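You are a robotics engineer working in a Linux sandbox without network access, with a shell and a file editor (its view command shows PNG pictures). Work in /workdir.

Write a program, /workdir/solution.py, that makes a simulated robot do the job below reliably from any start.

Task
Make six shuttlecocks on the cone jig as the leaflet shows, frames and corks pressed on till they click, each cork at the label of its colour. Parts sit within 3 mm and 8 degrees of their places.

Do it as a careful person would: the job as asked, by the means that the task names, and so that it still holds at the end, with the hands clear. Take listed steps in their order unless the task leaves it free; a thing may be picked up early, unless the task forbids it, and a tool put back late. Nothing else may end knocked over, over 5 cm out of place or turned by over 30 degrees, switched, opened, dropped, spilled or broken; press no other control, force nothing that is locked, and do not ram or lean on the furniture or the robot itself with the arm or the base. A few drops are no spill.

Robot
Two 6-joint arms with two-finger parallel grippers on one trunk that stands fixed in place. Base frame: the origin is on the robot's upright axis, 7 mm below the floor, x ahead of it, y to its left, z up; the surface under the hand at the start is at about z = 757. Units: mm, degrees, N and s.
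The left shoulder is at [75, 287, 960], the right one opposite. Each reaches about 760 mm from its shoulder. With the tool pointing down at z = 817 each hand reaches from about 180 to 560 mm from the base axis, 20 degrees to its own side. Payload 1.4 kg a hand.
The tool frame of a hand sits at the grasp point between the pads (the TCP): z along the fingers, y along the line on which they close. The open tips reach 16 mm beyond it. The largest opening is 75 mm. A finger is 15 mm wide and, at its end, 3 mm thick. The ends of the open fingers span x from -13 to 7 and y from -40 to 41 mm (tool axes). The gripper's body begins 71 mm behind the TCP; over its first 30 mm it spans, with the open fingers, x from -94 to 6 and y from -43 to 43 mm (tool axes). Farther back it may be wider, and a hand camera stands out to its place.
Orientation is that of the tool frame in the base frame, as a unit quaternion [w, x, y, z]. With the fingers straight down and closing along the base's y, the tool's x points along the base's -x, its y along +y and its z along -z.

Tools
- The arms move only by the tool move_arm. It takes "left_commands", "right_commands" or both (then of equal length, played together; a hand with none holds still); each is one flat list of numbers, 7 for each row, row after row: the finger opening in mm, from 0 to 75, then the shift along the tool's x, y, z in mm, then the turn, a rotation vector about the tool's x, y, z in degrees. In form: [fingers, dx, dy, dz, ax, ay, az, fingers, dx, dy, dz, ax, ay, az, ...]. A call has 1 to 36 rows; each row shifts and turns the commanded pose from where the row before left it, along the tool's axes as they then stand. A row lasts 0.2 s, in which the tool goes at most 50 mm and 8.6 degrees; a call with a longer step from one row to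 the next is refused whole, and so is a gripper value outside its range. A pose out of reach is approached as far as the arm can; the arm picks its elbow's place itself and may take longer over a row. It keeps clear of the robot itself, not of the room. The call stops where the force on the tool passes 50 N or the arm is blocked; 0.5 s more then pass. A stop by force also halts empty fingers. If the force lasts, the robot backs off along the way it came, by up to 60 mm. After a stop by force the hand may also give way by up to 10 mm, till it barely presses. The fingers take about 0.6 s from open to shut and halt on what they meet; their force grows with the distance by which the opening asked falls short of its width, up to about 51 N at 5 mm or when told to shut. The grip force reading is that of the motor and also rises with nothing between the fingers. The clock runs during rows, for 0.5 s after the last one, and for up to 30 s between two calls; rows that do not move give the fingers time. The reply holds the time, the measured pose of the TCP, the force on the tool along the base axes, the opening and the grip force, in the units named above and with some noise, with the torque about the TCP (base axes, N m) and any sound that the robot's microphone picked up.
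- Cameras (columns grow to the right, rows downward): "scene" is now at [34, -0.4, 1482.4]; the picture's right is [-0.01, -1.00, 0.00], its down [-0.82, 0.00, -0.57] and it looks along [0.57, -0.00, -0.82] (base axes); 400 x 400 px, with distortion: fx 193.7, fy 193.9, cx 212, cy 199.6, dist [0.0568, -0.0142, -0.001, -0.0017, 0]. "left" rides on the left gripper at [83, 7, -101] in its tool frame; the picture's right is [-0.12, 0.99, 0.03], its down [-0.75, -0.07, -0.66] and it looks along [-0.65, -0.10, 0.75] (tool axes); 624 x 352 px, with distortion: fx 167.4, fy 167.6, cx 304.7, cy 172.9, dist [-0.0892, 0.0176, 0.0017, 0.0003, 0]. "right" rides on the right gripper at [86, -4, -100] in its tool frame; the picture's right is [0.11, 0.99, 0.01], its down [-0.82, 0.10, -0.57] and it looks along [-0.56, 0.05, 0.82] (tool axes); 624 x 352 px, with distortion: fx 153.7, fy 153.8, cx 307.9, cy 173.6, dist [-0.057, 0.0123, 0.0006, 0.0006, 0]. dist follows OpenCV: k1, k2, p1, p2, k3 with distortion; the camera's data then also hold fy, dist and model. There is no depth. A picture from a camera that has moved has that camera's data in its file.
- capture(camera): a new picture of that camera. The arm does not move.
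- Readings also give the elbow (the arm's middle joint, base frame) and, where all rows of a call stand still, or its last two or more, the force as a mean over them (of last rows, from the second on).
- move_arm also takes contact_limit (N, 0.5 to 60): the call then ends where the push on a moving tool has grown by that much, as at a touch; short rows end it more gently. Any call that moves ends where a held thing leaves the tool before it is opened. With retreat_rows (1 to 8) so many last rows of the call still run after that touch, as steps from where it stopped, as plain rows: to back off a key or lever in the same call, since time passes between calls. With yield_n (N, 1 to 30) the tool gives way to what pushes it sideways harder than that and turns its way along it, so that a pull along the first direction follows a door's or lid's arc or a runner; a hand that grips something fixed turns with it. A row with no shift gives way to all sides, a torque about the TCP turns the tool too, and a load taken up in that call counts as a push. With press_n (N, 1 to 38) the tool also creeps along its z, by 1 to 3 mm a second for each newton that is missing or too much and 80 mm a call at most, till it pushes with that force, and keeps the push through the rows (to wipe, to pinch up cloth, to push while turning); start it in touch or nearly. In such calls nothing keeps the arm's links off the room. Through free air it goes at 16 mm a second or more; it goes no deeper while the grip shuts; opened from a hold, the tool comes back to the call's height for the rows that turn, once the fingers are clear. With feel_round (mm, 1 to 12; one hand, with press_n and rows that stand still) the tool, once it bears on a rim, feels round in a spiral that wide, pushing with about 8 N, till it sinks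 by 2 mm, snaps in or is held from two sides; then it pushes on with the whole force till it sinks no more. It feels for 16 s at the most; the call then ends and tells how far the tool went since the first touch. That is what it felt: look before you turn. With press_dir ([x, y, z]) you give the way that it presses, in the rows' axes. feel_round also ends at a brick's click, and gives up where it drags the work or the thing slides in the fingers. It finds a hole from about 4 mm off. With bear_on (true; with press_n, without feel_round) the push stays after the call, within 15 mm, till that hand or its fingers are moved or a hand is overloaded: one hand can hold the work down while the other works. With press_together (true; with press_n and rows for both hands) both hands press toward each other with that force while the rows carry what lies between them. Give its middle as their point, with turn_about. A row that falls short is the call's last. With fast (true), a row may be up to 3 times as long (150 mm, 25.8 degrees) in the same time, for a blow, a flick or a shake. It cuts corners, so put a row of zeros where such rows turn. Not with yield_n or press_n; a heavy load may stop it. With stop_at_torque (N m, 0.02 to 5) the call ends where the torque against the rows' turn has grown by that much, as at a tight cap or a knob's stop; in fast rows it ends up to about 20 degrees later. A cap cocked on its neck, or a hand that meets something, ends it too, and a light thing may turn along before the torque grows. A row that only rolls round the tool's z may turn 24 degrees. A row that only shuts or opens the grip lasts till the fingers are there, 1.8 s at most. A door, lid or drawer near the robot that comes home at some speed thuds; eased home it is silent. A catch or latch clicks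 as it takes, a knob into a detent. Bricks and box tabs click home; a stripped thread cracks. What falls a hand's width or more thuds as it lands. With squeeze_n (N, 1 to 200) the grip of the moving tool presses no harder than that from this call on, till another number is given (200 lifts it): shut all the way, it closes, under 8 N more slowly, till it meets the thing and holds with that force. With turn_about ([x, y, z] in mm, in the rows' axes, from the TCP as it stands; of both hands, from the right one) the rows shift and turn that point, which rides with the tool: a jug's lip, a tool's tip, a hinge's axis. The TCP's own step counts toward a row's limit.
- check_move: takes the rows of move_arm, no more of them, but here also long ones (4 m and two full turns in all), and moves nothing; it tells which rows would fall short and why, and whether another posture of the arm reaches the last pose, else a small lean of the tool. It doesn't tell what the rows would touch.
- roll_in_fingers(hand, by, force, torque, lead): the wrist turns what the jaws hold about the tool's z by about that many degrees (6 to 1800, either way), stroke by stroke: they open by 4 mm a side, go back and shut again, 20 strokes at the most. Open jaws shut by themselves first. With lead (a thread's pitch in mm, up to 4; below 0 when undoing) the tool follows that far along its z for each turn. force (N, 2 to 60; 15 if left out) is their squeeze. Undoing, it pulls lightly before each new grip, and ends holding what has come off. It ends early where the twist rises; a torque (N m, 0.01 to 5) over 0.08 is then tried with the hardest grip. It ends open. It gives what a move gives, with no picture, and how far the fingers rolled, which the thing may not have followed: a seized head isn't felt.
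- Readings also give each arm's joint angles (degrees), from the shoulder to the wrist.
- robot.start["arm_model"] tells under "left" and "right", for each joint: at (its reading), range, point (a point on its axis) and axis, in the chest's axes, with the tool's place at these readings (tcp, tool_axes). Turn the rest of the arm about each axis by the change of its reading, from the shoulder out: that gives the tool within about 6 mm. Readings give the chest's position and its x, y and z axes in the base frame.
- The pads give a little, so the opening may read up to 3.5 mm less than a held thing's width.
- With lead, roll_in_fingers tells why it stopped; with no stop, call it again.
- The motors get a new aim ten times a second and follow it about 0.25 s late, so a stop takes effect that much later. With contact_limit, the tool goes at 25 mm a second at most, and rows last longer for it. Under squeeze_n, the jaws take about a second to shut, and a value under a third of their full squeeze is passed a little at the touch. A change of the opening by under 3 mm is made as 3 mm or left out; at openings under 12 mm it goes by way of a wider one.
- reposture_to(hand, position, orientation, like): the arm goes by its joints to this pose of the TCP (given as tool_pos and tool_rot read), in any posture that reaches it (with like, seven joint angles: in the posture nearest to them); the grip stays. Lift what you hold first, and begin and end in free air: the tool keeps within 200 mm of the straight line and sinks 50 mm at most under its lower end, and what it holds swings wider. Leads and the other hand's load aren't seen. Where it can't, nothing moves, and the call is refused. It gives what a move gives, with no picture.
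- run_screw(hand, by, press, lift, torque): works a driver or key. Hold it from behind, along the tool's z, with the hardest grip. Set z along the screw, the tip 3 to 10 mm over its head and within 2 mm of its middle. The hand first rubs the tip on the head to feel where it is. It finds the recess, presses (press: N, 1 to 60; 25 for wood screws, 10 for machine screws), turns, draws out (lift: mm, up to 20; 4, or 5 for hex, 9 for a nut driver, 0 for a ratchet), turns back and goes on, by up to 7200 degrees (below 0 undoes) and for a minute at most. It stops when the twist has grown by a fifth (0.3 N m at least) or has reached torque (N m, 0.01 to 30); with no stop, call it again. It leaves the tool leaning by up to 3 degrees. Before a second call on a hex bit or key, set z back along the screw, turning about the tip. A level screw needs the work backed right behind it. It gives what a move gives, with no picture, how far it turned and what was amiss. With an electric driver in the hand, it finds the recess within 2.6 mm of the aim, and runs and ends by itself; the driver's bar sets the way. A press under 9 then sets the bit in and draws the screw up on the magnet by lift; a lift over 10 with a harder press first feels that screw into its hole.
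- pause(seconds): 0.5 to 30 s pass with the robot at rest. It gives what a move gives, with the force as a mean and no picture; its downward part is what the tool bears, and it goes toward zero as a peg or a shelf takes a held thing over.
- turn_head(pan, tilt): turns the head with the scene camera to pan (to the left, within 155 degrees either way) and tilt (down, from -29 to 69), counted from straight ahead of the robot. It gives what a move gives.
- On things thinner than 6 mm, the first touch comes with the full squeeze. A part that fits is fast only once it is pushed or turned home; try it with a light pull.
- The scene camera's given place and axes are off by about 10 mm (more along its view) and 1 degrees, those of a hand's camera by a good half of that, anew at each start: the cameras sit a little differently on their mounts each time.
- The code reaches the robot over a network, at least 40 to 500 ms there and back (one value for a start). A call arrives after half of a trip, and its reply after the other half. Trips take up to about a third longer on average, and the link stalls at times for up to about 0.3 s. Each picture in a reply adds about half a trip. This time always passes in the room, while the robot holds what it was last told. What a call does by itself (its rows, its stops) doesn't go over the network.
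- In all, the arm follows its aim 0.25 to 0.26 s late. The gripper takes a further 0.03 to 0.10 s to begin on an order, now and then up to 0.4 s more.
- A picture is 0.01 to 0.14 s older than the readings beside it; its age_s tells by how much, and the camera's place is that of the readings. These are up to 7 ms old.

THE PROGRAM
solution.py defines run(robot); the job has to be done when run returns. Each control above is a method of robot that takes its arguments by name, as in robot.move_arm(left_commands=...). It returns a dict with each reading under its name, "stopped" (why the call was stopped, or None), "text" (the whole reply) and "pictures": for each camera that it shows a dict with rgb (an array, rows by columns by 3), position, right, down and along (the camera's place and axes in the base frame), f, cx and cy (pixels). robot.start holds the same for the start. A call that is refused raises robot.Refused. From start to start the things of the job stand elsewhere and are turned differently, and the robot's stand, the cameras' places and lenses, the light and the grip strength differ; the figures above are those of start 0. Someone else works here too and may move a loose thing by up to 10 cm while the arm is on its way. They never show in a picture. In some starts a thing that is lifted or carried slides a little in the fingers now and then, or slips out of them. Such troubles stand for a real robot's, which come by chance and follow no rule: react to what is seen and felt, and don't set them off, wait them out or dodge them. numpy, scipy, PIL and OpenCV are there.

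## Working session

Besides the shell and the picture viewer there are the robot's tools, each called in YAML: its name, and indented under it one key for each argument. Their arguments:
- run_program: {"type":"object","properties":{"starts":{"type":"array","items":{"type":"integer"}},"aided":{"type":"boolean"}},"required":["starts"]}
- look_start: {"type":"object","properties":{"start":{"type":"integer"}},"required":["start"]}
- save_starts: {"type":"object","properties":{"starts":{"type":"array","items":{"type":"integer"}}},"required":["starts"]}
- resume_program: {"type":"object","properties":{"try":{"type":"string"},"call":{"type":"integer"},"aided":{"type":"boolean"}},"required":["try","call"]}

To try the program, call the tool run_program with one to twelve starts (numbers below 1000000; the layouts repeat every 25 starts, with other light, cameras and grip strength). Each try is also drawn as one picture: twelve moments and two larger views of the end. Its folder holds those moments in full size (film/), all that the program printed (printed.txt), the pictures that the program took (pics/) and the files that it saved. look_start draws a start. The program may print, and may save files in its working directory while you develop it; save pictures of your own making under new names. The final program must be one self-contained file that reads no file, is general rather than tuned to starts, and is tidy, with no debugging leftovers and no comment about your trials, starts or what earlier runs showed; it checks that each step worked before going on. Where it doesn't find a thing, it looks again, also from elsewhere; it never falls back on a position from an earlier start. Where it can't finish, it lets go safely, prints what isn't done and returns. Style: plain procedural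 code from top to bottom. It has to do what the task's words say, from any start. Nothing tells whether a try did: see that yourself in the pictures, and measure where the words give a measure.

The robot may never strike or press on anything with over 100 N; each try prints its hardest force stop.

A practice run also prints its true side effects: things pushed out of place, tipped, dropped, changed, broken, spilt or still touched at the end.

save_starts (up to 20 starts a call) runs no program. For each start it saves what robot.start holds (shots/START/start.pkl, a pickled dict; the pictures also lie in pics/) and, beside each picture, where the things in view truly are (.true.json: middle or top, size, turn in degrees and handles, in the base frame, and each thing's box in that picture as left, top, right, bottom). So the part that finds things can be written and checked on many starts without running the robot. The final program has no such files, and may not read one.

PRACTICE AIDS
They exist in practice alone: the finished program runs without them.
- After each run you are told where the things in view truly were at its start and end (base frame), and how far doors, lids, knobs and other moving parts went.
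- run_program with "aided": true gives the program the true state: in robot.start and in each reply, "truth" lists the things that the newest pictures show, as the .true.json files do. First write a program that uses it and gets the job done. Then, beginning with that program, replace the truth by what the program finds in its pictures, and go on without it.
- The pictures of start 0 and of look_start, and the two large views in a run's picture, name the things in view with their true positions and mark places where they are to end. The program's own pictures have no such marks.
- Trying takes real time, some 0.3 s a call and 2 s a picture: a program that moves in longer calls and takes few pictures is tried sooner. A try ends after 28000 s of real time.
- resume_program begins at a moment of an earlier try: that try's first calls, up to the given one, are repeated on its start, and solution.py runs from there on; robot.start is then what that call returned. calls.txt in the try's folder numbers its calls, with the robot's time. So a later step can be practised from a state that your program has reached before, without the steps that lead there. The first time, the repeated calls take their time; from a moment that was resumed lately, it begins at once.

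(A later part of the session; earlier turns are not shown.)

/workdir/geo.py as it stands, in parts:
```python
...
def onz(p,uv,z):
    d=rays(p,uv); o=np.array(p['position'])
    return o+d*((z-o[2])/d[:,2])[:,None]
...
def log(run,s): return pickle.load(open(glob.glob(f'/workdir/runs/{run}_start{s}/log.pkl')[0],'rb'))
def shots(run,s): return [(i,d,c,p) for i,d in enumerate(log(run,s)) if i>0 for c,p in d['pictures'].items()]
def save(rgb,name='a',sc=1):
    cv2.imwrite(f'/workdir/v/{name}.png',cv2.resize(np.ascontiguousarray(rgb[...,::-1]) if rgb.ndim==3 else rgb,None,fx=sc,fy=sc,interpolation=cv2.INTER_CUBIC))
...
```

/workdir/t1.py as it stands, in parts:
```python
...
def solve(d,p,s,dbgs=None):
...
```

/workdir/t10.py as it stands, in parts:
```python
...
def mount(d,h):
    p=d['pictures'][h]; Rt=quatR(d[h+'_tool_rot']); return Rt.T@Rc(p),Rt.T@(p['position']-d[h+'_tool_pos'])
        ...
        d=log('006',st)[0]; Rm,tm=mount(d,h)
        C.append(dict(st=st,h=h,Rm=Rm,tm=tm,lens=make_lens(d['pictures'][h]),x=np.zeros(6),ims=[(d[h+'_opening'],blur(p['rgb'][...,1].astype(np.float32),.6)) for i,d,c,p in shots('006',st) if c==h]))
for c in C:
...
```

```bash
mkdir -p /workdir/src; cd /workdir/src; cat > p1_head.py <<'E'
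"""Builds six shuttlecocks on the cone jig: all crowns, then all frames, then all corks.

The arms' readings are off by millimetres and degrees, so every picture is matched with drawn
models of the parts, and a Kalman filter keeps both a map of the table and the arms' errors.
Places are in the table frame: x and y as in the base frame, z = 0 on the table top.
Lengths are in mm. Sizes of the work are nominal and get multiplied by the estimated scale.
"""
from types import SimpleNamespace

import cv2
import numpy as np
from scipy import ndimage
from scipy.spatial.transform import Rotation

HANDS = ('left', 'right')
SIDE = {'left': 1, 'right': -1}
KINDS = ('crown', 'frame', 'cork')
COLOURS = ('red', 'green', 'blue')
UP = np.array([0., 0., 1.])

# Bodies of revolution, drawn from the bottom up. A layer is (form, lower radius, lower height,
# upper radius, upper height, brightness of its side, brightness of its top).
LAYERS = {
    'crown': [('skirt', 32., 2., 22., 27.7, .6, .6), ('drum', 21.4, 27.7, 21.4, 36.6, .7, 1.),
              ('drum', 17.1, 36.6, 17.1, 40., .8, 1.), ('well', 12.2, 32.4, 12.2, 40., .5, 0.)],
    'frame': [('ring', 19.8, 0., 19.8, 2.8, 1.1, 1.1), ('ribs', 19., 2.5, 12.3, 34., .25, .25),
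              ('skirt', 13.6, 27.5, 12.3, 34.5, .55, .55), ('drum', 12.4, 34., 12.3, 34.5, .7, .8),
              ('drum', 5.55, 34.5, 5.55, 40.6, .65, .8)],
    'cork': [('drum', 13.4, 0., 13.4, 5.7, -.05, .6), ('dome', 13.15, 5.7, 13.15, 9.85, .9, .9)],
    'cone': [('skirt', 27., 0., 15.8, 28.6, .15, .15), ('drum', 15.8, 28.6, 15.8, 33.6, .1, .7)],
    'label': [('label', 37., 0., 37., 0., 1., .7)],
}
MARK = {'crown': 37., 'frame': 20., 'cork': 12., 'cone': 33.6, 'label': 0.}  # height measured
RADIUS = {'crown': 32., 'frame': 20., 'cork': 13.5}
HEIGHT = {'crown': 40., 'frame': 40.6, 'cork': 23.}
RING_BORE = 17.6
LABEL_HALF = (11.3, 35.3)
TEXT_HALF = (7., 31.)

# The jig, from the middle of its six cones.
PLATE_TOP = 12.4
PLATE_MIDDLE = np.array([-11., 0.])
PLATE_HALF = np.array([106., 149.])
CONE_ROWS = (45., -45.)
CONE_COLUMNS = (95., 0., -95.)
LABEL_ROW = -97.5
SEATED = {'crown': 12.6, 'frame': 49.2, 'cork': 83.7}  # height of each part's foot when home

LEAFLET_HALF_WIDTH = 228.
LEAFLET_LEAN = np.radians(27)

# The arms.
SHOULDER_HEIGHT = 960.
TABLE_GUESS = 750.
UPPER_ARM = 264.
FOREARM = np.array([245., 0., 60.])
WRIST = 74.
WRIST_TO_TCP = np.array([-44., 0., -166.3])
FLIP = np.diag([-1., 1., -1.])

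# Outline of the two fingers as the hand camera sees it: tool x, distance from the pad, tool z.
FINGERS = np.array([
    [[3.3, 25.3, -68.2], [5.6, 23.8, -50.6], [6.3, 7.5, -12.6], [5.8, 2.9, 15.], [4.5, .7, 17.],
     [-8., -.1, 13.4], [-49.7, 2.1, -35.6]],
    [[6.2, 25.2, -60.6], [6.4, 25., -54.5], [6.3, 7.5, -12.4], [6.2, 2.6, 15.], [4.9, .4, 16.],
     [-7., -.1, 13.9], [-52.9, 2.2, -40.5]]])

# Layout of the filter's state, and of each arm's share of it.
SCALE = 0
JIG = slice(1, 4)
SCENE = slice(4, 10)
ARM = {'left': slice(10, 37), 'right': slice(37, 64)}
FIRST_SPOT = 64
BASE, JOINTS, SAG, MOUNT, PLAY = (slice(0, 6), slice(6, 12), slice(12, 15), slice(15, 21),
                                  slice(21, 27))

S = SimpleNamespace()  # what is known so far in this run


def rot(vector):
    return cv2.Rodrigues(np.asarray(vector, float))[0]


def turn_of(matrix):
    return Rotation.from_matrix(matrix).as_rotvec()


def length(vector):
    return float(np.linalg.norm(vector))


def unit(vector):
    return vector / (length(vector) + 1e-12)


def blur(image, sigma):
    return cv2.GaussianBlur(image, (0, 0), sigma, borderType=cv2.BORDER_REPLICATE)


def disc_kernel(radius):
    return cv2.getStructuringElement(cv2.MORPH_ELLIPSE, (2 * radius + 1, 2 * radius + 1))


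E
cat > p2_kin.py <<'E'
# ---------------------------------------------------------------- kinematics

def shoulder(hand):
    return np.array([60., 300. * SIDE[hand], SHOULDER_HEIGHT])


def tool_axes(yaw, tilt):
    """Fingers down and leaning by tilt toward the bearing yaw, closing on a level line."""
    return rot([0, 0, np.radians(yaw)]) @ rot([0, np.radians(180 - tilt), 0])


def bearing(hand, point):
    way = point[:2] - shoulder(hand)[:2]
    return np.degrees(np.arctan2(way[1], way[0]))


def forward(hand, q):
    """Tool pose in the base frame for six joint angles in radians."""
    swing = rot([0, 0, q[0]])
    upper = swing @ rot([0, q[1], 0])
    fore = upper @ rot([0, q[2] - np.pi / 2, 0])
    wrist = fore @ rot([0, q[3] - np.pi / 2, 0])
    flange = wrist @ rot([q[4], 0, 0]) @ rot([0, 0, q[5]])
    place = (shoulder(hand) + 20 * swing[:, 0] + UPPER_ARM * upper[:, 2] + fore @ FOREARM
             - WRIST * wrist[:, 2] + flange @ WRIST_TO_TCP)
    return place, flange @ FLIP


def inverse(hand, place, axes):
    """Joint angles for a tool pose in the base frame, and the reach left over."""
    flange = axes @ FLIP
    w = place - flange @ WRIST_TO_TCP - shoulder(hand)
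    swing = np.arctan2(w[1], w[0])
    m = rot([0, 0, -swing]) @ flange
    pitch = np.arctan2(m[0, 2], m[2, 2])
    out, up = np.hypot(w[0], w[1]) - 20 + WRIST * np.sin(pitch), w[2] + WRIST * np.cos(pitch)
    fore, span = length(FOREARM), np.hypot(out, up)
    bend = np.arccos(np.clip((span ** 2 - UPPER_ARM ** 2 - fore ** 2) / (2 * UPPER_ARM * fore), -1, 1))
    lift = np.arctan2(out, up) - np.arctan2(fore * np.sin(bend), UPPER_ARM + fore * np.cos(bend))
    elbow = bend + np.arctan2(FOREARM[2], FOREARM[0])
    q = np.array([swing, lift, elbow, pitch + np.pi - lift - elbow,
                  -np.arcsin(np.clip(m[1, 2], -1, 1)), np.arctan2(m[1, 0], m[1, 1])])
    return q, UPPER_ARM + fore - span


def read_joints(hand, reply):
    a = reply[hand + '_joint angles']
    side = SIDE[hand]
    return np.radians([-side * a[0], a[1], a[3], a[4], side * (a[5] - 90), side * a[6]])


def read_pose(hand, reply):
    w, x, y, z = reply[hand + '_tool_rot']
    return np.array(reply[hand + '_tool_pos'], float), Rotation.from_quat([x, y, z, w]).as_matrix()


def corrected(x, hand, q, place, axes):
    """The true tool pose in the table frame, for a pose as it is read at the joint angles q."""
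    errors = x[ARM[hand]]
    loads = np.array([np.sin(q[1]), np.cos(q[1] + q[2] - np.pi / 2) - 1, np.sin(q[1] + q[2] + q[3])])
    true_q = q + errors[JOINTS] + errors[PLAY] + np.r_[0, errors[SAG] * loads, 0, 0]
    (read_place, read_axes), (true_place, true_axes) = forward(hand, q), forward(hand, true_q)
    lean = rot(errors[BASE][3:])
    reach = lean @ (place - read_place + true_place - shoulder(hand))
    return (shoulder(hand) + reach + errors[BASE][:3] - TABLE_GUESS * UP,
            lean @ true_axes @ read_axes.T @ axes)


def as_read(hand, place, axes):
    """What the readings will say when the tool truly has this pose in the table frame."""
    read_place, read_axes = place + TABLE_GUESS * UP, axes
    for _ in range(3):
        q, _ = inverse(hand, read_place, read_axes)
        true_place, true_axes = corrected(S.x, hand, q, read_place, read_axes)
        read_place, read_axes = read_place + place - true_place, axes @ true_axes.T @ read_axes
    return read_place, read_axes


def tool_pose(hand):
    return corrected(S.x, hand, read_joints(hand, S.reply), *read_pose(hand, S.reply))


def spare_reach(hand, place, axes):
    """How much farther the arm could stretch at this pose; below zero if it can't get there."""
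    q, spare = inverse(hand, *as_read(hand, place, axes))
    within = np.all(np.abs(np.degrees(q)) < [140, 115, 170, 86, 80, 112])
    return spare if within else -100.


E
cat > p3_vision.py <<'E'
# ---------------------------------------------------------------- matching models with pictures

def make_lens(picture):
    matrix = np.array([[picture['f'], 0, picture['cx']],
                       [0, picture.get('fy', picture['f']), picture['cy']], [0, 0, 1.]])
    dist = np.array(picture.get('dist', np.zeros(5)), float)
    rows, columns = picture['rgb'].shape[:2]
    grid = np.stack(np.meshgrid(np.arange(columns), np.arange(rows)), -1).astype(float)
    flat = cv2.undistortPointsIter(grid.reshape(-1, 1, 2), matrix, dist, None, None, (3, 60, 1e-9))
    rays = np.dstack([flat.reshape(rows, columns, 2), np.ones((rows, columns))])
    rays /= np.linalg.norm(rays, axis=2, keepdims=True)
    return SimpleNamespace(matrix=matrix, dist=dist, rays=rays.astype(np.float32),
                           size=np.array([columns, rows]), f=picture['f'])


def pixel(lens, points):
    """Column and row of points given in the camera's frame."""
    z = np.maximum(points[..., 2], np.hypot(points[..., 0], points[..., 1]) / 3.3 + 1e-6)
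    x, y = points[..., 0] / z, points[..., 1] / z
    k1, k2, p1, p2, k3 = lens.dist
    r2 = np.minimum(x * x + y * y, 7.)
    gain = 1 + r2 * (k1 + r2 * (k2 + r2 * k3))
    bent = np.stack([x * gain + 2 * p1 * x * y + p2 * (r2 + 2 * x * x),
                     y * gain + p1 * (r2 + 2 * y * y) + 2 * p2 * x * y], -1)
    return bent * np.diag(lens.matrix)[:2] + lens.matrix[:2, 2]


def ray(lens, uv):
    return unit(cv2.getRectSubPix(lens.rays, (1, 1), (float(uv[0]), float(uv[1])))[0, 0].astype(float))


def shape_of(kind):
    """A kind's layers, with heights counted from its mark."""
    return [(form, r0, h0 - MARK[kind], r1, h1 - MARK[kind], side, top)
            for form, r0, h0, r1, h1, side, top in LAYERS[kind]]


def stack_shape(level):
    """The layers of the first parts of a shuttlecock, with heights from the crown's mark."""
    rise = {kind: SEATED[kind] - SEATED['crown'] - MARK['crown'] for kind in KINDS}
    return [(form, r0, h0 + rise[kind], r1, h1 + rise[kind], side, top)
            for kind in KINDS[:level] for form, r0, h0, r1, h1, side, top in LAYERS[kind]]


def outline(lens, shape, centre, axes):
    """Pixels whose hull encloses a shape; centre and axes are in the camera's frame."""
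    rings = [ring for layer in shape for ring in (layer[1:3], layer[3:5])]
    if shape[-1][0] == 'dome':
        radius, height = rings[-1]
        rings += [(radius * np.cos(a), height + radius * np.sin(a)) for a in (.5, 1., 1.5)]
    a = np.linspace(0, 2 * np.pi, 16, endpoint=False)
    points = np.vstack([np.c_[r * np.cos(a), r * np.sin(a), a * 0 + h] for r, h in rings])
    if shape[0][0] == 'label':
        points[:, 0] = np.clip(points[:, 0], -LABEL_HALF[0], LABEL_HALF[0])
    return pixel(lens, centre + S.x[SCALE] * points @ axes.T)


def window(lens, pixels, margin):
    low = np.clip(np.floor(pixels.min(0) - margin).astype(int), 0, lens.size)
    high = np.clip(np.ceil(pixels.max(0) + margin + 1).astype(int), 0, lens.size)
    return slice(low[1], high[1]), slice(low[0], high[0])


def hide(free, pixels, margin=2):
    hull = cv2.convexHull(np.round(pixels).astype(np.int32))
    cv2.fillConvexPoly(free, hull, 0)
    cv2.polylines(free, [hull], True, 0, 2 * margin + 1)


def inside(distance):
    """Share of each pixel in which a signed distance is below zero."""
    slope = np.hypot(*np.gradient(distance))
    return np.clip(.5 - distance / np.maximum(slope, 1e-6), 0, 1)


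def draw(shape, rays, centre, axes):
    """The faces of a shape as [coverage, usual brightness, shading terms]."""
    eye = (-(centre @ axes) / S.x[SCALE]).astype(np.float32)
    rays = rays @ axes.astype(np.float32)
    fall = np.minimum(rays[..., 2], -.02)
    mx, my = rays[..., 0] / fall, rays[..., 1] / fall
    px, py = eye[0] - mx * eye[2], eye[1] - my * eye[2]
    slant = mx * mx + my * my + 1e-9
    nearest, miss = -(px * mx + py * my) / slant, np.abs(px * my - py * mx) / np.sqrt(slant)
    ex, ey = unit(eye[:2])

    def circle(r, h):
        return inside(np.hypot(px + mx * h, py + my * h) - r)

    def across_and_toward(r, h):
        x, y = (px + mx * h) / r, (py + my * h) / r
        return [np.clip(x * ey - y * ex, -1, 1), np.clip(x * ex + y * ey, -1.5, 1.5)]

    def box(half):
        return inside(px - half[0]) * inside(-px - half[0]) * inside(np.abs(py) - half[1])

    faces = []
    for form, r0, h0, r1, h1, side, top in shape:
        if form == 'label':
            return [[box(LABEL_HALF) - box(TEXT_HALF), side, [py / r0]], [box(TEXT_HALF), top, [py / r0]]]
        taper = (r1 - r0) / (h1 - h0)
        h = np.clip(nearest + taper * miss / np.sqrt(slant * np.maximum(slant - taper ** 2, 1e-12)), h0, h1)
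        cover = circle(r0 + taper * (h - h0), h)
        u, v = across_and_toward((r0 + r1) / 2, (h0 + h1) / 2)
        if form == 'well':
            cover = circle(r1, h1)
            through = np.minimum(cover, circle(r0, h0))
            new = [[cover - through, side, [u]], [through, top, [v]]]
        elif form == 'ring':
            cover = np.maximum(cover - np.minimum(circle(RING_BORE, h0), circle(RING_BORE, h1)), 0)
            new = [[cover, side, [u, v]]]
        elif form == 'ribs':
            new = [[cover * (1 - faces[-1][0]), side, [u * u]]]
            cover = 0
        elif form == 'dome':
            start = eye - np.float32([0, 0, h1])
            offset = (start - rays * (rays @ start)[..., None]) / r1
            apart = np.linalg.norm(offset, axis=2)
            cover = np.maximum(cover, inside(apart - 1))
            v = offset @ np.cross(unit(start), np.float32([ey, -ex, 0]))
            new = [[cover, side, [u, v, np.sqrt(np.maximum(1.05 - apart ** 2, .05))]]]
        elif form == 'skirt':
            new = [[cover, side, [u, v, u * u]]]
        else:
            lid = np.minimum(circle(r1, h1), cover)
            new = [[cover - lid, side, [u]], [lid, top, across_and_toward(r1, h1)]]
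        for face in faces:
            face[0] = face[0] * (1 - cover)
        faces += new
    return faces


def template(faces):
    return blur(sum(cover * grey for cover, grey, _ in faces).astype(np.float32), .8)


def shading_terms(faces):
    return np.dstack([cover * term for cover, _, terms in faces for term in [1] + terms]).astype(np.float32)


def detail(image, sigma=2.5):
    return image - blur(image, sigma)


def match_map(view, shape, centre, axes, radius):
    """Correlation of the drawn shape with the picture, for shifts of up to radius pixels."""
    rows, columns = window(view.lens, outline(view.lens, shape, centre, axes), 3)
    rays = view.lens.rays[rows, columns]
    if min(rays.shape[:2]) < 6:
        return np.zeros((2 * radius + 1, 2 * radius + 1), np.float32)
    image = view.vivid if shape[0][0] == 'label' else view.bright
    padded = cv2.copyMakeBorder(image, radius, radius, radius, radius, cv2.BORDER_CONSTANT)
    area = padded[rows.start:rows.stop + 2 * radius, columns.start:columns.stop + 2 * radius]
    return cv2.matchTemplate(area, detail(template(draw(shape, rays, centre, axes)), 4), cv2.TM_CCOEFF_NORMED)


def search(view, shape, centre, axes, radius):
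    """The centre, moved across the picture to where the shape matches best."""
    scores = match_map(view, shape, centre, axes, radius)
    dv, du = np.mgrid[-radius:radius + 1, -radius:radius + 1]
    best = np.argmax(scores - .1 * (du ** 2 + dv ** 2) / radius ** 2)
    return ray(view.lens, pixel(view.lens, centre) + [du.flat[best], dv.flat[best]]) * length(centre)


def fit(view, free, shape, centre, axes, may_tilt=False):
    """Fits a shape to the picture to a fraction of a pixel, each face with a colour of its own.

    Gives its centre and axes in the camera's frame, their covariance, and the share of the
    picture's detail that the shape explains; or None if too little of it is in free view.
    """
    lens, distance = view.lens, length(centre)
    area = window(lens, outline(lens, shape, centre, axes), 5)
    rays = lens.rays[area]
    if min(rays.shape[:2]) < 8:
        return None
    data = detail((view.chroma if shape[0][0] == 'label' else view.rgb)[area])
    crisp = draw(shape, rays, centre, axes)[shape[0][0] == 'skirt':]
    near = cv2.dilate((sum(face[0] for face in crisp) > .3).astype(np.uint8), disc_kernel(3)) > 0
    used = near & (free[area] > 0)
    if used.sum() < max(30, .45 * near.sum()):
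        return None
    along = centre / distance
    across = unit(np.cross([0, 1, 0], along))
    steps = np.zeros((5 if may_tilt else 3, 6))
    steps[:3, :3] = np.array([across * .2 / lens.f, np.cross(along, across) * .2 / lens.f, along * .01]) * distance
    steps[3:, 3:] = .01 * axes.T[:len(steps) - 3]
    leash = 1 / np.array([15., 15., 3., 15., 15.])[:len(steps)] ** 2
    wanted, weight, total = data[used], np.ones(used.sum()), np.zeros(len(steps))
    for _ in range(12 if may_tilt else 8):
        terms = shading_terms(draw(shape, rays, centre, axes))
        basis = detail(blur(terms, .7))[used].astype(float)
        for _ in range(2):
            weighted = basis * weight[:, None]
            solver = np.linalg.solve(weighted.T @ basis + .02 * np.eye(basis.shape[1]), weighted.T)
            colours = solver @ wanted
            rest = wanted - basis @ colours
            energy = np.zeros(used.shape, np.float32)
            energy[used] = (rest ** 2).sum(1)
            energy = blur(energy, 1.)[used]
            weight = 1 / (1 + energy / (4 * np.median(energy) + 1e-6))
        slopes = []
        for step in steps:
            change = shading_terms(draw(shape, rays, centre + step[:3], rot(step[3:]) @ axes)) - terms
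            slope = detail(blur(change @ colours.astype(np.float32), .7))[used]
            slopes.append(slope - basis @ (solver @ slope))
        slopes = np.array(slopes)
        noise = 10 * weight @ (rest ** 2).sum(1) / weight.sum() + 1e-6
        information = np.einsum('n,knc,lnc->kl', weight, slopes, slopes) / noise
        pull = np.einsum('n,knc,nc->k', weight, slopes, rest) / noise
        move = np.linalg.solve(information + np.diag(leash), pull - leash * total)
        move *= min(1, 5 / (np.abs(move).max() + 1e-9))
        total += move
        centre, axes = centre + move @ steps[:, :3], rot(move @ steps[:, 3:]) @ axes
        if np.abs(move).max() < .1:
            break
    spread = steps.T @ np.linalg.inv(information + 1e-4 * np.eye(len(steps))) @ steps
    sideways = .15 ** 2 + (.15 * distance / lens.f) ** 2
    spread[:3, :3] += sideways * np.eye(3) + (.02 * distance) ** 2 * np.outer(along, along)
    return SimpleNamespace(centre=centre, axes=axes, spread=spread,
                           score=1 - (rest ** 2).sum() / ((wanted ** 2).sum() + 1e-6))


def finger_corners(hand, opening):
    """The outline of both fingers in the tool frame."""
    signs = np.array([[SIDE[hand]], [-SIDE[hand]]])
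    return np.stack([FINGERS[..., 0], signs * (FINGERS[..., 1] + opening / 2), FINGERS[..., 2]], -1)


def mount_of(hand, error):
    place, axes = S.mount[hand]
    return place + error[:3], rot(error[3:]) @ axes


def finger_edges(hand, opening, error):
    """Pixels along the fingers' outline and their outward normals, for a given mount error."""
    points, ways = [], []
    for corners in finger_corners(hand, opening):
        for a, b, count in zip(corners, corners[1:], (4, 10, 5, 2, 4, 10)):
            points.append(a + np.outer(np.arange(1, count + 1) / (count + 1), b - a))
            ways.append(np.tile((b - a) * np.sign(corners[0, 1]), (count, 1)))
    place, axes = mount_of(hand, error)
    points, ways = np.vstack(points) - place, np.vstack(ways)
    pixels = pixel(S.lens[hand], points @ axes)
    along = pixel(S.lens[hand], (points + .01 * ways) @ axes) - pixels
    return pixels, along[:, ::-1] * [-1, 1] / np.linalg.norm(along, axis=1, keepdims=True)


def rise_across(image, pixels, normals, shifts):
    def sample(extra):
        spots = pixels[:, None] + normals[:, None] * (shifts + extra)[:, None]
        return ndimage.map_coordinates(image, [spots[..., 1], spots[..., 0]], order=1, mode='nearest')
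    return sample(.7) - sample(-.7)


def find_mount(hand, views):
    """The error of the hand camera's given mount, from where it sees the open fingers."""
    opening = views[0].opening
    images = [blur(view.rgb[..., 1], .6) for view in views]
    coarse = np.log(blur(np.mean(images, 0), 2.) + 10)
    span = np.arange(-16., 17., 2.)
    guesses = [np.array([x, y, z, 0, 0, 0]) for x in span for y in span for z in span]
    error = max(guesses, key=lambda guess: np.minimum(
        rise_across(coarse, *finger_edges(hand, opening, guess), np.zeros(1)), .2).sum())
    sigma = np.array([6., 6., 6., .008, .008, .008])
    for reach in (5., 4., 3., 2., 2., 2.):
        pixels, normals = finger_edges(hand, opening, error)
        shifts = np.arange(-reach, reach + .01, .1)
        rises = np.vstack([rise_across(image, pixels, normals, shifts) for image in images])
        rises = ndimage.gaussian_filter1d(rises, 3, axis=1)
        found = shifts[rises.argmax(1)]
        weight = ((rises.max(1) > 6) & (np.abs(found) < reach - .05)) / (.01 * reach ** 3 + found ** 2)
        slopes = np.stack([((finger_edges(hand, opening, error + step)[0] - pixels) * normals).sum(1)
                           for step in np.diag(sigma * .01)], 1) * 100
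        slopes = np.tile(slopes, (len(images), 1))
        weighted = .25 * slopes.T * weight
        error = error + sigma * np.linalg.solve(weighted @ slopes + np.eye(6), weighted @ found - error / sigma)
    return error


def free_pixels(view):
    """Mask of the pixels that the gripper doesn't cover."""
    free = np.zeros(view.rgb.shape[:2], np.uint8)
    free[2:-2, 2:-2] = 1
    if view.camera in HANDS:
        place, axes = mount_of(view.camera, S.x[ARM[view.camera]][MOUNT])
        for corners in finger_corners(view.camera, view.opening):
            pixels = pixel(view.lens, (np.vstack([corners, corners[-1] - [15, 0, 25]]) - place) @ axes)
            hide(free, pixels[2:])
            hide(free, pixels[[0, 1, 2, 6, 7]])
        body = np.array([[x, y, z] for x in (-60, 6) for y in (-45, 45) for z in (-68, -130)])
        hide(free, pixel(view.lens, (body - place) @ axes))
    return free


E
cat > p4_map.py <<'E'
# ---------------------------------------------------------------- the map

def prior_spread():
    arm = np.r_[8, 8, 12, np.radians([.4, 1.5, .3]), np.radians([1, 1, 1, 3, 3, 3]),
                np.radians([.3, 1, .6]), .6, .4, .6, np.radians([.2, .2, .2]), play_spread()]
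    sigma = np.r_[.06, 20, 20, .1, 8, 8, 15, np.radians([1, 1, 1]), arm, arm, [.6] * 12, [30] * 36]
    return np.diag(sigma ** 2)


def play_spread():
    return np.radians([.12, .07, .07, .12, .12, .15])


def begin(robot):
    S.robot, S.reply = robot, robot.start
    S.P = prior_spread()
    S.x = np.zeros(len(S.P))
    S.x[SCALE] = 1.
    S.lens, S.mount, S.held, S.leaflet, S.wall = {}, {}, None, None, None
    S.opening = {hand: 75. for hand in HANDS}
    S.last_joints = {hand: np.zeros(6) for hand in HANDS}
    spots = (slice(at, at + 2) for at in range(FIRST_SPOT, len(S.x), 2))
    S.seats = [SimpleNamespace(row=row, column=column, level=0, colour=None, failures=0, spot=next(spots))
               for row in CONE_ROWS for column in CONE_COLUMNS]
    S.parts = [SimpleNamespace(kind=kind, state='lost', hue=np.zeros(3), misses=0, failures=0, spot=next(spots))
               for kind in KINDS for _ in S.seats]
    for hand in HANDS:
        picture = robot.start['pictures'][hand]
        place, axes = read_pose(hand, robot.start)
        S.mount[hand] = axes.T @ (picture['position'] - place), axes.T @ camera_axes(picture)


def camera_axes(picture):
    return np.array([picture['right'], picture['down'], picture['along']], float).T


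def capture(camera):
    picture = S.robot.capture(camera=camera)['pictures'][camera]
    if camera not in S.lens:
        S.lens[camera] = make_lens(picture)
    rgb = np.asarray(picture['rgb'], np.float32)
    chroma = rgb - rgb.mean(2, keepdims=True)
    view = SimpleNamespace(camera=camera, lens=S.lens[camera], rgb=rgb, chroma=chroma,
                           bright=detail(rgb[..., 0], 4), vivid=detail(np.linalg.norm(chroma, axis=2), 4),
                           place=np.array(picture['position'], float), axes=camera_axes(picture))
    if camera in HANDS:
        view.joints, view.opening = read_joints(camera, S.reply), S.reply[camera + '_opening']
    return view


def camera_pose(x, view):
    """Where the camera truly was, in the table frame."""
    if view.camera == 'scene':
        return view.place + x[SCENE][:3] - TABLE_GUESS * UP, rot(x[SCENE][3:]) @ view.axes
    hand = view.camera
    axes = view.axes @ S.mount[hand][1].T
    place, axes = corrected(x, hand, view.joints, view.place - axes @ S.mount[hand][0], axes)
    offset, turn = mount_of(hand, x[ARM[hand]][MOUNT])
    return place + axes @ offset, axes @ turn


def on_level(view, uv, height):
    """The point at a height over the table that a pixel shows."""
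    eye, axes = camera_pose(S.x, view)
    way = axes @ ray(view.lens, uv)
    return eye + way * (height - eye[2]) / min(way[2], -.01)


def on_jig(x, point):
    return np.r_[x[JIG][:2], 0] + rot([0, 0, x[JIG][2]]) @ point * x[SCALE]


def seat_place(x, seat, height):
    return on_jig(x, [seat.row, seat.column, height]) + np.r_[x[seat.spot], 0] * (seat.level > 0)


def part_place(x, part, height=0.):
    return np.r_[x[part.spot], height * x[SCALE]]


def standing_parts():
    return [part for part in S.parts if part.state == 'standing']


def landmarks():
    """Everything in the map that a picture can be matched with."""
    marks = [SimpleNamespace(part=part, seat=None, shape=shape_of(part.kind), height=MARK[part.kind])
             for part in standing_parts()]
    for seat in S.seats:
        shape, height = shape_of('cone'), PLATE_TOP + MARK['cone']
        if seat.level:
            shape, height = stack_shape(seat.level), SEATED['crown'] + MARK['crown']
        marks.append(SimpleNamespace(part=None, seat=seat, shape=shape, height=height))
    return marks + [SimpleNamespace(part=None, seat=None, shape=shape_of('label'), column=column)
                    for column in CONE_COLUMNS]


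def mark_places(x, marks):
    return np.array([part_place(x, mark.part, mark.height) if mark.part
                     else seat_place(x, mark.seat, mark.height) if mark.seat
                     else on_jig(x, [LABEL_ROW, mark.column, PLATE_TOP]) for mark in marks])


def expected(x, view, marks):
    """Where marks lie in the camera's frame, and how that changes with the state."""
    eye, axes = camera_pose(x, view)
    places = mark_places(x, marks)
    centres = (places - eye) @ axes
    slopes = np.zeros((len(marks), 3, len(x)))
    own = range(len(x))[ARM.get(view.camera, SCENE)]
    for i in [*range(JIG.stop), *own]:
        moved = x.copy()
        moved[i] += 1e-5
        if i in own:
            new_eye, new_axes = camera_pose(moved, view)
            slopes[..., i] = ((places - new_eye) @ new_axes - centres) * 1e5
        else:
            slopes[..., i] = (mark_places(moved, marks) - places) @ axes * 1e5
    for slope, mark in zip(slopes, marks):
        if mark.part or (mark.seat and mark.seat.level):
            slope[:, (mark.part or mark.seat).spot] = axes[:2].T
    return centres, slopes


def loosen(indices, sigma, keep=0.):
    """Forgets (all but the share keep of) what is known about some entries of the state."""
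    S.P[indices, :] *= keep
    S.P[:, indices] *= keep
    S.P[indices, indices] += np.diag(np.ones(indices.stop - indices.start) * sigma ** 2 * (1 - keep ** 2))


def update(view, marks):
    """Robust Kalman update with the fitted marks; gives those that agree with the rest."""
    if not marks:
        return []
    seen = np.array([mark.fit.centre for mark in marks])
    whiten = np.array([np.linalg.inv(np.linalg.cholesky(mark.fit.spread[:3, :3])) for mark in marks])
    x, weight = S.x, np.ones(len(marks))
    for _ in range(3):
        centres, slopes = expected(x, view, marks)
        slopes = (whiten @ slopes).reshape(-1, len(x))
        news = np.einsum('nij,nj->ni', whiten, seen - centres).ravel() + slopes @ (x - S.x)
        shared = slopes @ S.P
        for _ in range(5):
            gain = np.linalg.solve(shared @ slopes.T + np.diag(np.repeat(1 / weight, 3)), shared).T
            misfit = ((news - slopes @ (gain @ news)).reshape(-1, 3) ** 2).sum(1)
            weight = 1 / (1 + misfit / 5)
        x = S.x + gain @ news
    S.x, S.P = x, S.P - gain @ shared
    S.P = (S.P + S.P.T) / 2
    return [mark for mark, value in zip(marks, misfit) if value < 25]


def best_turn(view, marks):
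    """The turn of the camera that lines all marks up with the picture at once."""
    span = np.radians(np.arange(-12, 12.1, .75))
    turns = Rotation.from_rotvec(np.stack(np.meshgrid(span, span, span), -1).reshape(-1, 3)).as_matrix()
    votes = np.zeros(len(turns))
    for mark in marks:
        scores = np.maximum(match_map(view, mark.shape, mark.centre, mark.axes, 60), 0) ** 3
        shift = pixel(view.lens, turns @ mark.centre) - pixel(view.lens, mark.centre)
        u, v = np.clip(np.round(shift).astype(int) + 60, 0, 120).T
        votes += blur(cv2.dilate(scores, disc_kernel(4)), 1.5)[v, u]
    return turns[np.argmax(votes)]


def observe(view, free=None, wanted=None):
    """Matches the map with a picture and updates it; gives the marks that were recognised."""
    if view.camera in HANDS:
        hand = view.camera
        keep = np.exp(-length(view.joints - S.last_joints[hand]) / .3) * .8
        play = slice(ARM[hand].start + PLAY.start, ARM[hand].stop)
        S.x[play] *= keep
        loosen(play, play_spread(), keep)
        S.last_joints[hand] = view.joints
    free = free_pixels(view) if free is None else free
    marks = landmarks()
    axes = camera_pose(S.x, view)[1].T @ rot([0, 0, S.x[JIG][2]])
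    for mark, centre, slope in zip(marks, *expected(S.x, view, marks)):
        across = np.cross(unit(centre), slope.T).T
        mark.centre, mark.axes, mark.fit = centre, axes, None
        mark.doubt = np.sqrt(np.trace(across @ S.P @ across.T)) * view.lens.f / length(centre)
    farthest = 1500 if view.camera == 'scene' else 480
    marks = sorted((mark for mark in marks if mark.centre[2] > .2 * length(mark.centre)),
                   key=lambda mark: length(mark.centre))
    clear = [mark for mark in marks if length(mark.centre) < farthest and unit(mark.centre) @ axes[:, 2] < -.17
             and np.all(np.abs(pixel(view.lens, mark.centre) - view.lens.size / 2) < view.lens.size / 2 - 8)]
    adrift = len(clear) >= 4 and min(mark.doubt for mark in clear) > 4 and view.camera in HANDS
    turn = best_turn(view, clear) if adrift else np.eye(3)
    for mark in marks:
        centre, mark.axes = turn @ mark.centre, turn @ mark.axes
        if any(mark is other for other in clear):
            radius = 8 if adrift else int(np.clip(3 * mark.doubt + 1, 2, 20))
            mark.fit = fit(view, free, mark.shape, search(view, mark.shape, centre, mark.axes, radius), mark.axes)
        mark.found = bool(mark.fit) and mark.fit.score > .5
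        if mark.found:
            centre = mark.fit.centre
            if mark.part and mark.part.kind == 'cork' or mark.shape[0][0] == 'label':
                mark.hue = hue_of(view, free, mark.shape, centre, mark.axes)
        if mark.shape[0][0] != 'label':
            hide(free, outline(view.lens, mark.shape, centre, mark.axes), 1)
    agreed = update(view, [mark for mark in marks if mark.found])
    for mark in marks:
        if mark.part and mark.fit and length(mark.centre) < 350:
            mark.part.misses += 1
    for mark in agreed:
        if mark.part:
            mark.part.misses = 0
            mark.part.hue = mark.part.hue + getattr(mark, 'hue', 0)
    return agreed


def hue_of(view, free, shape, centre, axes):
    """Votes for red, green and blue from a cork's stripe or a label, more for a better view."""
    area = window(view.lens, outline(view.lens, shape, centre, axes), 5)
    faces = draw(shape, view.lens.rays[area], centre, axes)
    first, last = (np.maximum(blur(face[0], .7) - .5, 0) ** 2 * free[area] for face in (faces[0], faces[-1]))
    if min(first.sum(), last.sum()) < .05:
        return np.zeros(3)
    colour = np.tensordot(first, view.rgb[area], 2) / first.sum()
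    if shape[0][0] != 'label':
        colour = colour * last.sum() / np.tensordot(last, view.rgb[area] + 1, 2)
    return (colour / colour.mean() - 1) * first.sum()


E
cat > p5_scene.py <<'E'
# ---------------------------------------------------------------- overview from the head camera

def table_points(view, height):
    """For every pixel, the point at this height over the table that it shows."""
    eye, axes = camera_pose(S.x, view)
    ways = view.lens.rays @ axes.T
    return eye[:2] + ways[..., :2] * (height - eye[2]) / np.minimum(ways[..., 2:], -.01)


def split_table(view):
    """Masks of the bare green table and of its whole top, and the table's colour."""
    x, y = np.moveaxis(table_points(view, 0.), -1, 0)
    smooth = blur(view.rgb, .8) + 1
    colour = np.median(smooth[(x > 280) & (x < 700) & (y > -550) & (y < 350)], 0)
    greenness = np.log(smooth[..., 1] ** 2 / smooth[..., 0] / smooth[..., 2])
    bare = (greenness > .55 * np.log(colour[1] ** 2 / colour[0] / colour[2])) & (smooth[..., 1] > .2 * colour[1])
    blobs, _ = ndimage.label(ndimage.binary_opening(bare, iterations=2))
    largest = blobs == np.argmax(np.bincount(blobs.ravel())[1:]) + 1
    top = np.zeros(bare.shape, np.uint8)
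    cv2.fillConvexPoly(top, cv2.convexHull(cv2.findNonZero(largest.astype(np.uint8))), 1)
    return bare & (top > 0), top > 0, colour


def find_jig(view):
    """Finds the dark plate on the table and enters its place, turn and scale in the map."""
    bare, top, colour = split_table(view)
    dark = top & ~bare & (blur(view.rgb[..., 1], .8) < .8 * colour[1])
    dark = ndimage.binary_fill_holes(ndimage.binary_closing(ndimage.binary_opening(dark), iterations=2))
    blobs, count = ndimage.label(dark)
    points, best = table_points(view, PLATE_TOP), .5
    for blob in range(1, count + 1):
        corners = cv2.boxPoints(cv2.minAreaRect(points[blobs == blob].astype(np.float32)))
        short, long = sorted((corners[1] - corners[0], corners[2] - corners[1]), key=length)
        sizes = np.array([length(short), length(long)]) / (2 * PLATE_HALF) + 1e-6
        if np.abs(np.log(sizes)).sum() < best:
            best = np.abs(np.log(sizes)).sum()
            turn = -np.arctan(long[0] / (long[1] + 1e-9))
            S.x[SCALE] = np.clip(sizes[1], .88, 1.12)
            S.x[JIG] = np.r_[corners.mean(0) - rot([0, 0, turn])[:2, :2] @ PLATE_MIDDLE, turn]
    return best < .5


def leaflet_mask(view, bare, top, colour):
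    pale = top & ~bare & (blur(view.rgb[..., 0], .6) > 1.25 * colour[0])
    blobs, count = ndimage.label(ndimage.binary_opening(ndimage.binary_fill_holes(pale), np.ones((3, 25))))
    if not count:
        return None
    return blobs == np.argmax(np.bincount(blobs.ravel())[1:]) + 1


def find_surroundings(view):
    """Notes the foot line of the standing leaflet and the table's left edge, where a wall is."""
    bare, top, colour = split_table(view)
    points = table_points(view, 0.)
    edge = np.array([points[row, np.argmax(top[row])] for row in range(len(top)) if top[row].any()])
    edge = edge[(edge[:, 0] > 330) & (edge[:, 0] < 750)]
    S.wall = np.polyfit(edge[:, 0], edge[:, 1], 1)
    sheet = leaflet_mask(view, bare, top, colour)
    if sheet is not None:
        columns = np.flatnonzero(sheet.any(0))
        foot = points[len(sheet) - 1 - np.argmax(sheet[::-1, columns], 0), columns]
        pairs = [(a, b) for a in foot[::4] for b in foot[::4] if a[1] - b[1] > 150]
        if pairs:
            on_line = max((np.abs((foot - a) @ unit((b - a)[::-1] * [1, -1])) < 7 for a, b in pairs), key=np.sum)
            line = np.polyfit(foot[on_line, 1], foot[on_line, 0], 1)
            middle = (foot[on_line, 1].min() + foot[on_line, 1].max()) / 2
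            S.leaflet = np.array([np.polyval(line, middle), middle, 0]), rot([0, 0, -np.arctan(line[0])])


def whiteness(view):
    """How much paler than the bare table each pixel is; zero off the table and on the fixtures."""
    bare, top, colour = split_table(view)
    red = view.rgb[..., 0]
    ground = blur(red * bare, 5) / (blur(bare.astype(np.float32), 5) + 1e-3)
    ratio = colour[0] / colour[1]
    greyness = cv2.dilate(blur(red - ratio * view.rgb[..., 1], .8), disc_kernel(1)) / (1 - ratio)
    pale = np.minimum(red - ground, 1.5 * greyness) / np.sqrt(np.maximum(ground, 10) * colour[0])
    free = cv2.erode(top.astype(np.uint8), disc_kernel(1))
    eye, axes = camera_pose(S.x, view)
    plate = [on_jig(S.x, np.r_[PLATE_MIDDLE + PLATE_HALF * [a, b], PLATE_TOP]) for a in (-1, 1) for b in (-1, 1)]
    hide(free, pixel(view.lens, (plate - eye) @ axes), 0)
    for mark in landmarks():
        if mark.seat:
            hide(free, outline(view.lens, mark.shape, (mark_places(S.x, [mark])[0] - eye) @ axes, axes.T), 1)
    if S.leaflet:
        sheet = np.array([[z * np.tan(LEAFLET_LEAN), y * LEAFLET_HALF_WIDTH, z] for y in (-1, 1) for z in (0, 290)])
        hide(free, pixel(view.lens, (S.leaflet[0] + sheet @ S.leaflet[1].T - eye) @ axes), 1)
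    return (np.maximum(pale, 0) * free).astype(np.float32)


def spot_parts(view, pale):
    """Explains the pale blobs of a picture as standing parts; gives (likeness, kind, place)."""
    eye, axes = camera_pose(S.x, view)
    pale, spotted = pale.copy(), []
    for _ in range(40):
        _, peak, _, uv = cv2.minMaxLoc(blur(pale, 2.5))
        if peak < .12:
            break
        padded, options = cv2.copyMakeBorder(pale, 6, 6, 6, 6, cv2.BORDER_CONSTANT), []
        for kind in KINDS:
            shape = shape_of(kind)
            centre = (np.r_[on_level(view, uv, HEIGHT[kind] / 2)[:2], MARK[kind] * S.x[SCALE]] - eye) @ axes
            rows, columns = window(view.lens, outline(view.lens, shape, centre, axes.T), 3)
            model = template(draw(shape, view.lens.rays[rows, columns], centre, axes.T))
            area = padded[rows.start:rows.stop + 12, columns.start:columns.stop + 12]
            _, likeness, _, shift = cv2.minMaxLoc(cv2.matchTemplate(area, model, cv2.TM_CCOEFF_NORMED))
            gain = cv2.matchTemplate(area, model, cv2.TM_CCORR)[shift[1], shift[0]] / length(model)
            shift = np.array(shift) - 6
            place = on_level(view, pixel(view.lens, centre) + shift, MARK[kind] * S.x[SCALE])
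            options.append((gain * likeness, likeness, kind, place, outline(view.lens, shape, centre, axes.T) + shift))
        _, likeness, kind, place, pixels = max(options, key=lambda option: option[0])
        spotted.append((likeness, kind, place))
        hide(pale, pixels, 1)
        cv2.circle(pale, uv, 2, 0, -1)
    return sorted(spotted, key=lambda spot: -spot[0])


def enter(part, place, sigma):
    """Enters a part in the map as standing at this place."""
    part.state, part.misses = 'standing', 0
    S.x[part.spot] = place[:2]
    loosen(part.spot, sigma)


E
cd ..; cat > load.py <<'E'
import glob
for _f in sorted(glob.glob('/workdir/src/p*.py')): exec(compile(open(_f).read(),_f,'exec'))
from geo import log, shots, save, grid, start
np.set_printoptions(suppress=True,linewidth=200)
KIND={'feather crown':'crown','nylon frame':'frame'}
class Replay:
    def __init__(s,d): s.start=d
    def capture(s,camera): return s.d
def view_of(d):
    S.robot.d=d; S.reply=d; return capture(list(d['pictures'])[0])
E
cat > t12.py <<'E'
exec(open('load.py').read())
ims=[]
for st in range(8):
    L=log('006',st)
    for tag in ('scene0','scene'):
        begin(Replay(L[0])); d=[d for d in L if d['tag']==tag][0]
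        v=view_of(d); ok=find_jig(v); j0=S.x[:4].copy(); find_surroundings(v); n=len(observe(v)); pale=whiteness(v); sp=spot_parts(v,pale)
        bad=[]
        for t in d['truth']:
            b=min(sp,key=lambda s:length(s[2][:2]-t['centre'][:2]))
            if b[1]!=KIND.get(t['name'],'cork') or length(b[2][:2]-t['centre'][:2])>30: bad.append((t['name'],t['centre'],b))
        print(st,ok,j0.round(2),S.x[:4].round(2),n,len(sp),[sum(s[1]==k for s in sp[:18]) for k in KINDS],np.round([s[0] for s in sp[15:21]],2),bad,S.wall.round(2),S.leaflet[0].round())
    im=np.dstack([np.clip(pale*150,0,255)]*3)*.8+v.rgb*.25; im=cv2.resize(im.clip(0,255).astype(np.uint8),None,fx=2,fy=2)
    eye,axes=camera_pose(S.x,v)
    for l,k,p in sp: cv2.putText(im,k[:2]+str(int(l*100)),tuple((pixel(v.lens,(p-eye)@axes)*2+[8,0]).astype(int)),0,.35,(255,255,0))
    for y in (-1,1): cv2.drawMarker(im,tuple((pixel(v.lens,(S.leaflet[0]+S.leaflet[1][:,1]*228*y-eye)@axes)*2).astype(int)),(255,0,0),0,6)
    ims.append(im[240:560,140:700])
save(grid(ims,3))
E
time python3 t12.py
```

```text
0 True [  0.99 463.96  34.67  -0.04] [  1.01 461.78  35.49  -0.02] 6 19 [6, 6, 6] [0.83 0.82 0.81 0.44] [] [ -0.01 462.36] [669.   2.   0.]
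0 True [  0.99 465.17  34.64  -0.02] [  1.   462.75  33.85  -0.01] 7 19 [6, 6, 6] [0.85 0.84 0.83 0.58] [] [ -0.01 462.43] [670.   2.   0.]
1 True [  1.06 477.47  36.56  -0.06] [  1.05 479.56  37.1   -0.09] 9 19 [6, 6, 6] [0.82 0.81 0.8  0.43] [] [ -0.08 496.13] [610. -91.   0.]
1 True [  1.05 477.04  38.48  -0.08] [  1.05 476.42  38.7   -0.08] 8 19 [6, 6, 6] [0.8  0.78 0.76 0.44] [] [ -0.08 494.29] [611. -94.   0.]
2 True [  1.06 525.74  29.55  -0.04] [  1.06 523.28  30.5   -0.04] 6 18 [6, 6, 6] [0.82 0.82 0.72] [] [ -0.02 454.68] [720.  89.   0.]
2 True [  1.06 528.43  29.83  -0.03] [  1.06 525.24  30.61  -0.03] 5 18 [6, 6, 6] [0.82 0.79 0.73] [] [ -0.02 454.23] [720.  87.   0.]
3 True [  0.92 451.63  30.32   0.  ] [  0.92 451.89  29.89  -0.  ] 7 19 [6, 6, 6] [0.85 0.83 0.8  0.6 ] [('feather crown', [701.0, 335.0, 772.0], (0.926121175289154, 'crown', array([667.22862586, 328.24926755,  34.1330221 ])))] [ -0.01 432.85] [613.  38.   0.]
3 True [  0.93 452.41  30.21   0.  ] [  0.93 452.67  32.09  -0.01] 7 19 [6, 6, 6] [0.86 0.84 0.82 0.6 ] [] [ -0.01 431.96] [616.  40.   0.]
4 True [  0.95 510.94  88.79  -0.04] [  0.94 511.44  87.44  -0.03] 7 20 [6, 6, 6] [0.88 0.83 0.73 0.53 0.5 ] [] [ -0.02 509.95] [709. 166.   0.]
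4 True [  0.94 509.08  89.57  -0.03] [  0.93 506.03  87.33  -0.03] 7 19 [6, 6, 6] [0.86 0.85 0.77 0.47] [] [ -0.03 509.38] [706. 167.   0.]
5 True [  0.97 577.98   5.76  -0.06] [  0.96 579.32   5.3   -0.05] 5 22 [6, 6, 6] [0.84 0.83 0.8  0.66 0.66 0.62] [] [ -0.02 431.49] [ 711. -171.    0.]
5 True [  0.99 576.79   2.99  -0.08] [  0.95 575.84   3.99  -0.05] 5 18 [6, 6, 6] [0.86 0.85 0.84] [] [ -0.02 431.41] [ 707. -136.    0.]
6 True [  0.95 481.06  55.85  -0.05] [  0.95 480.18  54.06  -0.05] 9 19 [6, 6, 6] [0.87 0.87 0.85 0.69] [('green-striped cork', [335.0, -368.0, 756.0], (0.942838728427887, 'cork', array([ 346.87018849, -340.39240387,   11.41658454]))), ('blue-striped cork', [634.0, -322.0, 756.0], (0.9072813391685486, 'cork', array([ 638.76713588, -292.0725571 ,   11.41658454]))), ('red-striped cork', [499.0, -491.0, 756.0], (0.9548651576042175, 'cork', array([ 510.06935868, -459.92153893,   11.41658454])))] [ -0.04 478.75] [641.  11.   0.]
6 True [  0.95 481.72  52.9   -0.04] [  0.95 480.92  53.38  -0.05] 8 18 [6, 6, 6] [0.86 0.85 0.85] [('blue-striped cork', [634.0, -322.0, 756.0], (0.9123974442481995, 'cork', array([ 636.68379537, -292.03166477,   11.43227968]))), ('red-striped cork', [499.0, -491.0, 756.0], (0.9476786255836487, 'cork', array([ 511.47206178, -461.04311525,   11.43227968])))] [ -0.04 475.31] [642.   3.   0.]
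7 True [  0.95 519.55  67.6   -0.01] [  0.96 515.01  67.27  -0.03] 6 20 [6, 6, 6] [0.81 0.81 0.79 0.6  0.57] [] [ -0.02 498.35] [711.  54.   0.]
7 True [  0.96 519.21  68.2   -0.03] [  0.96 516.46  68.83  -0.03] 6 20 [6, 6, 6] [0.78 0.78 0.76 0.54 0.52] [] [ -0.02 503.98] [710.  55.   0.]
real	0m3.999s
user	0m3.997s
sys	0m0.121s
```

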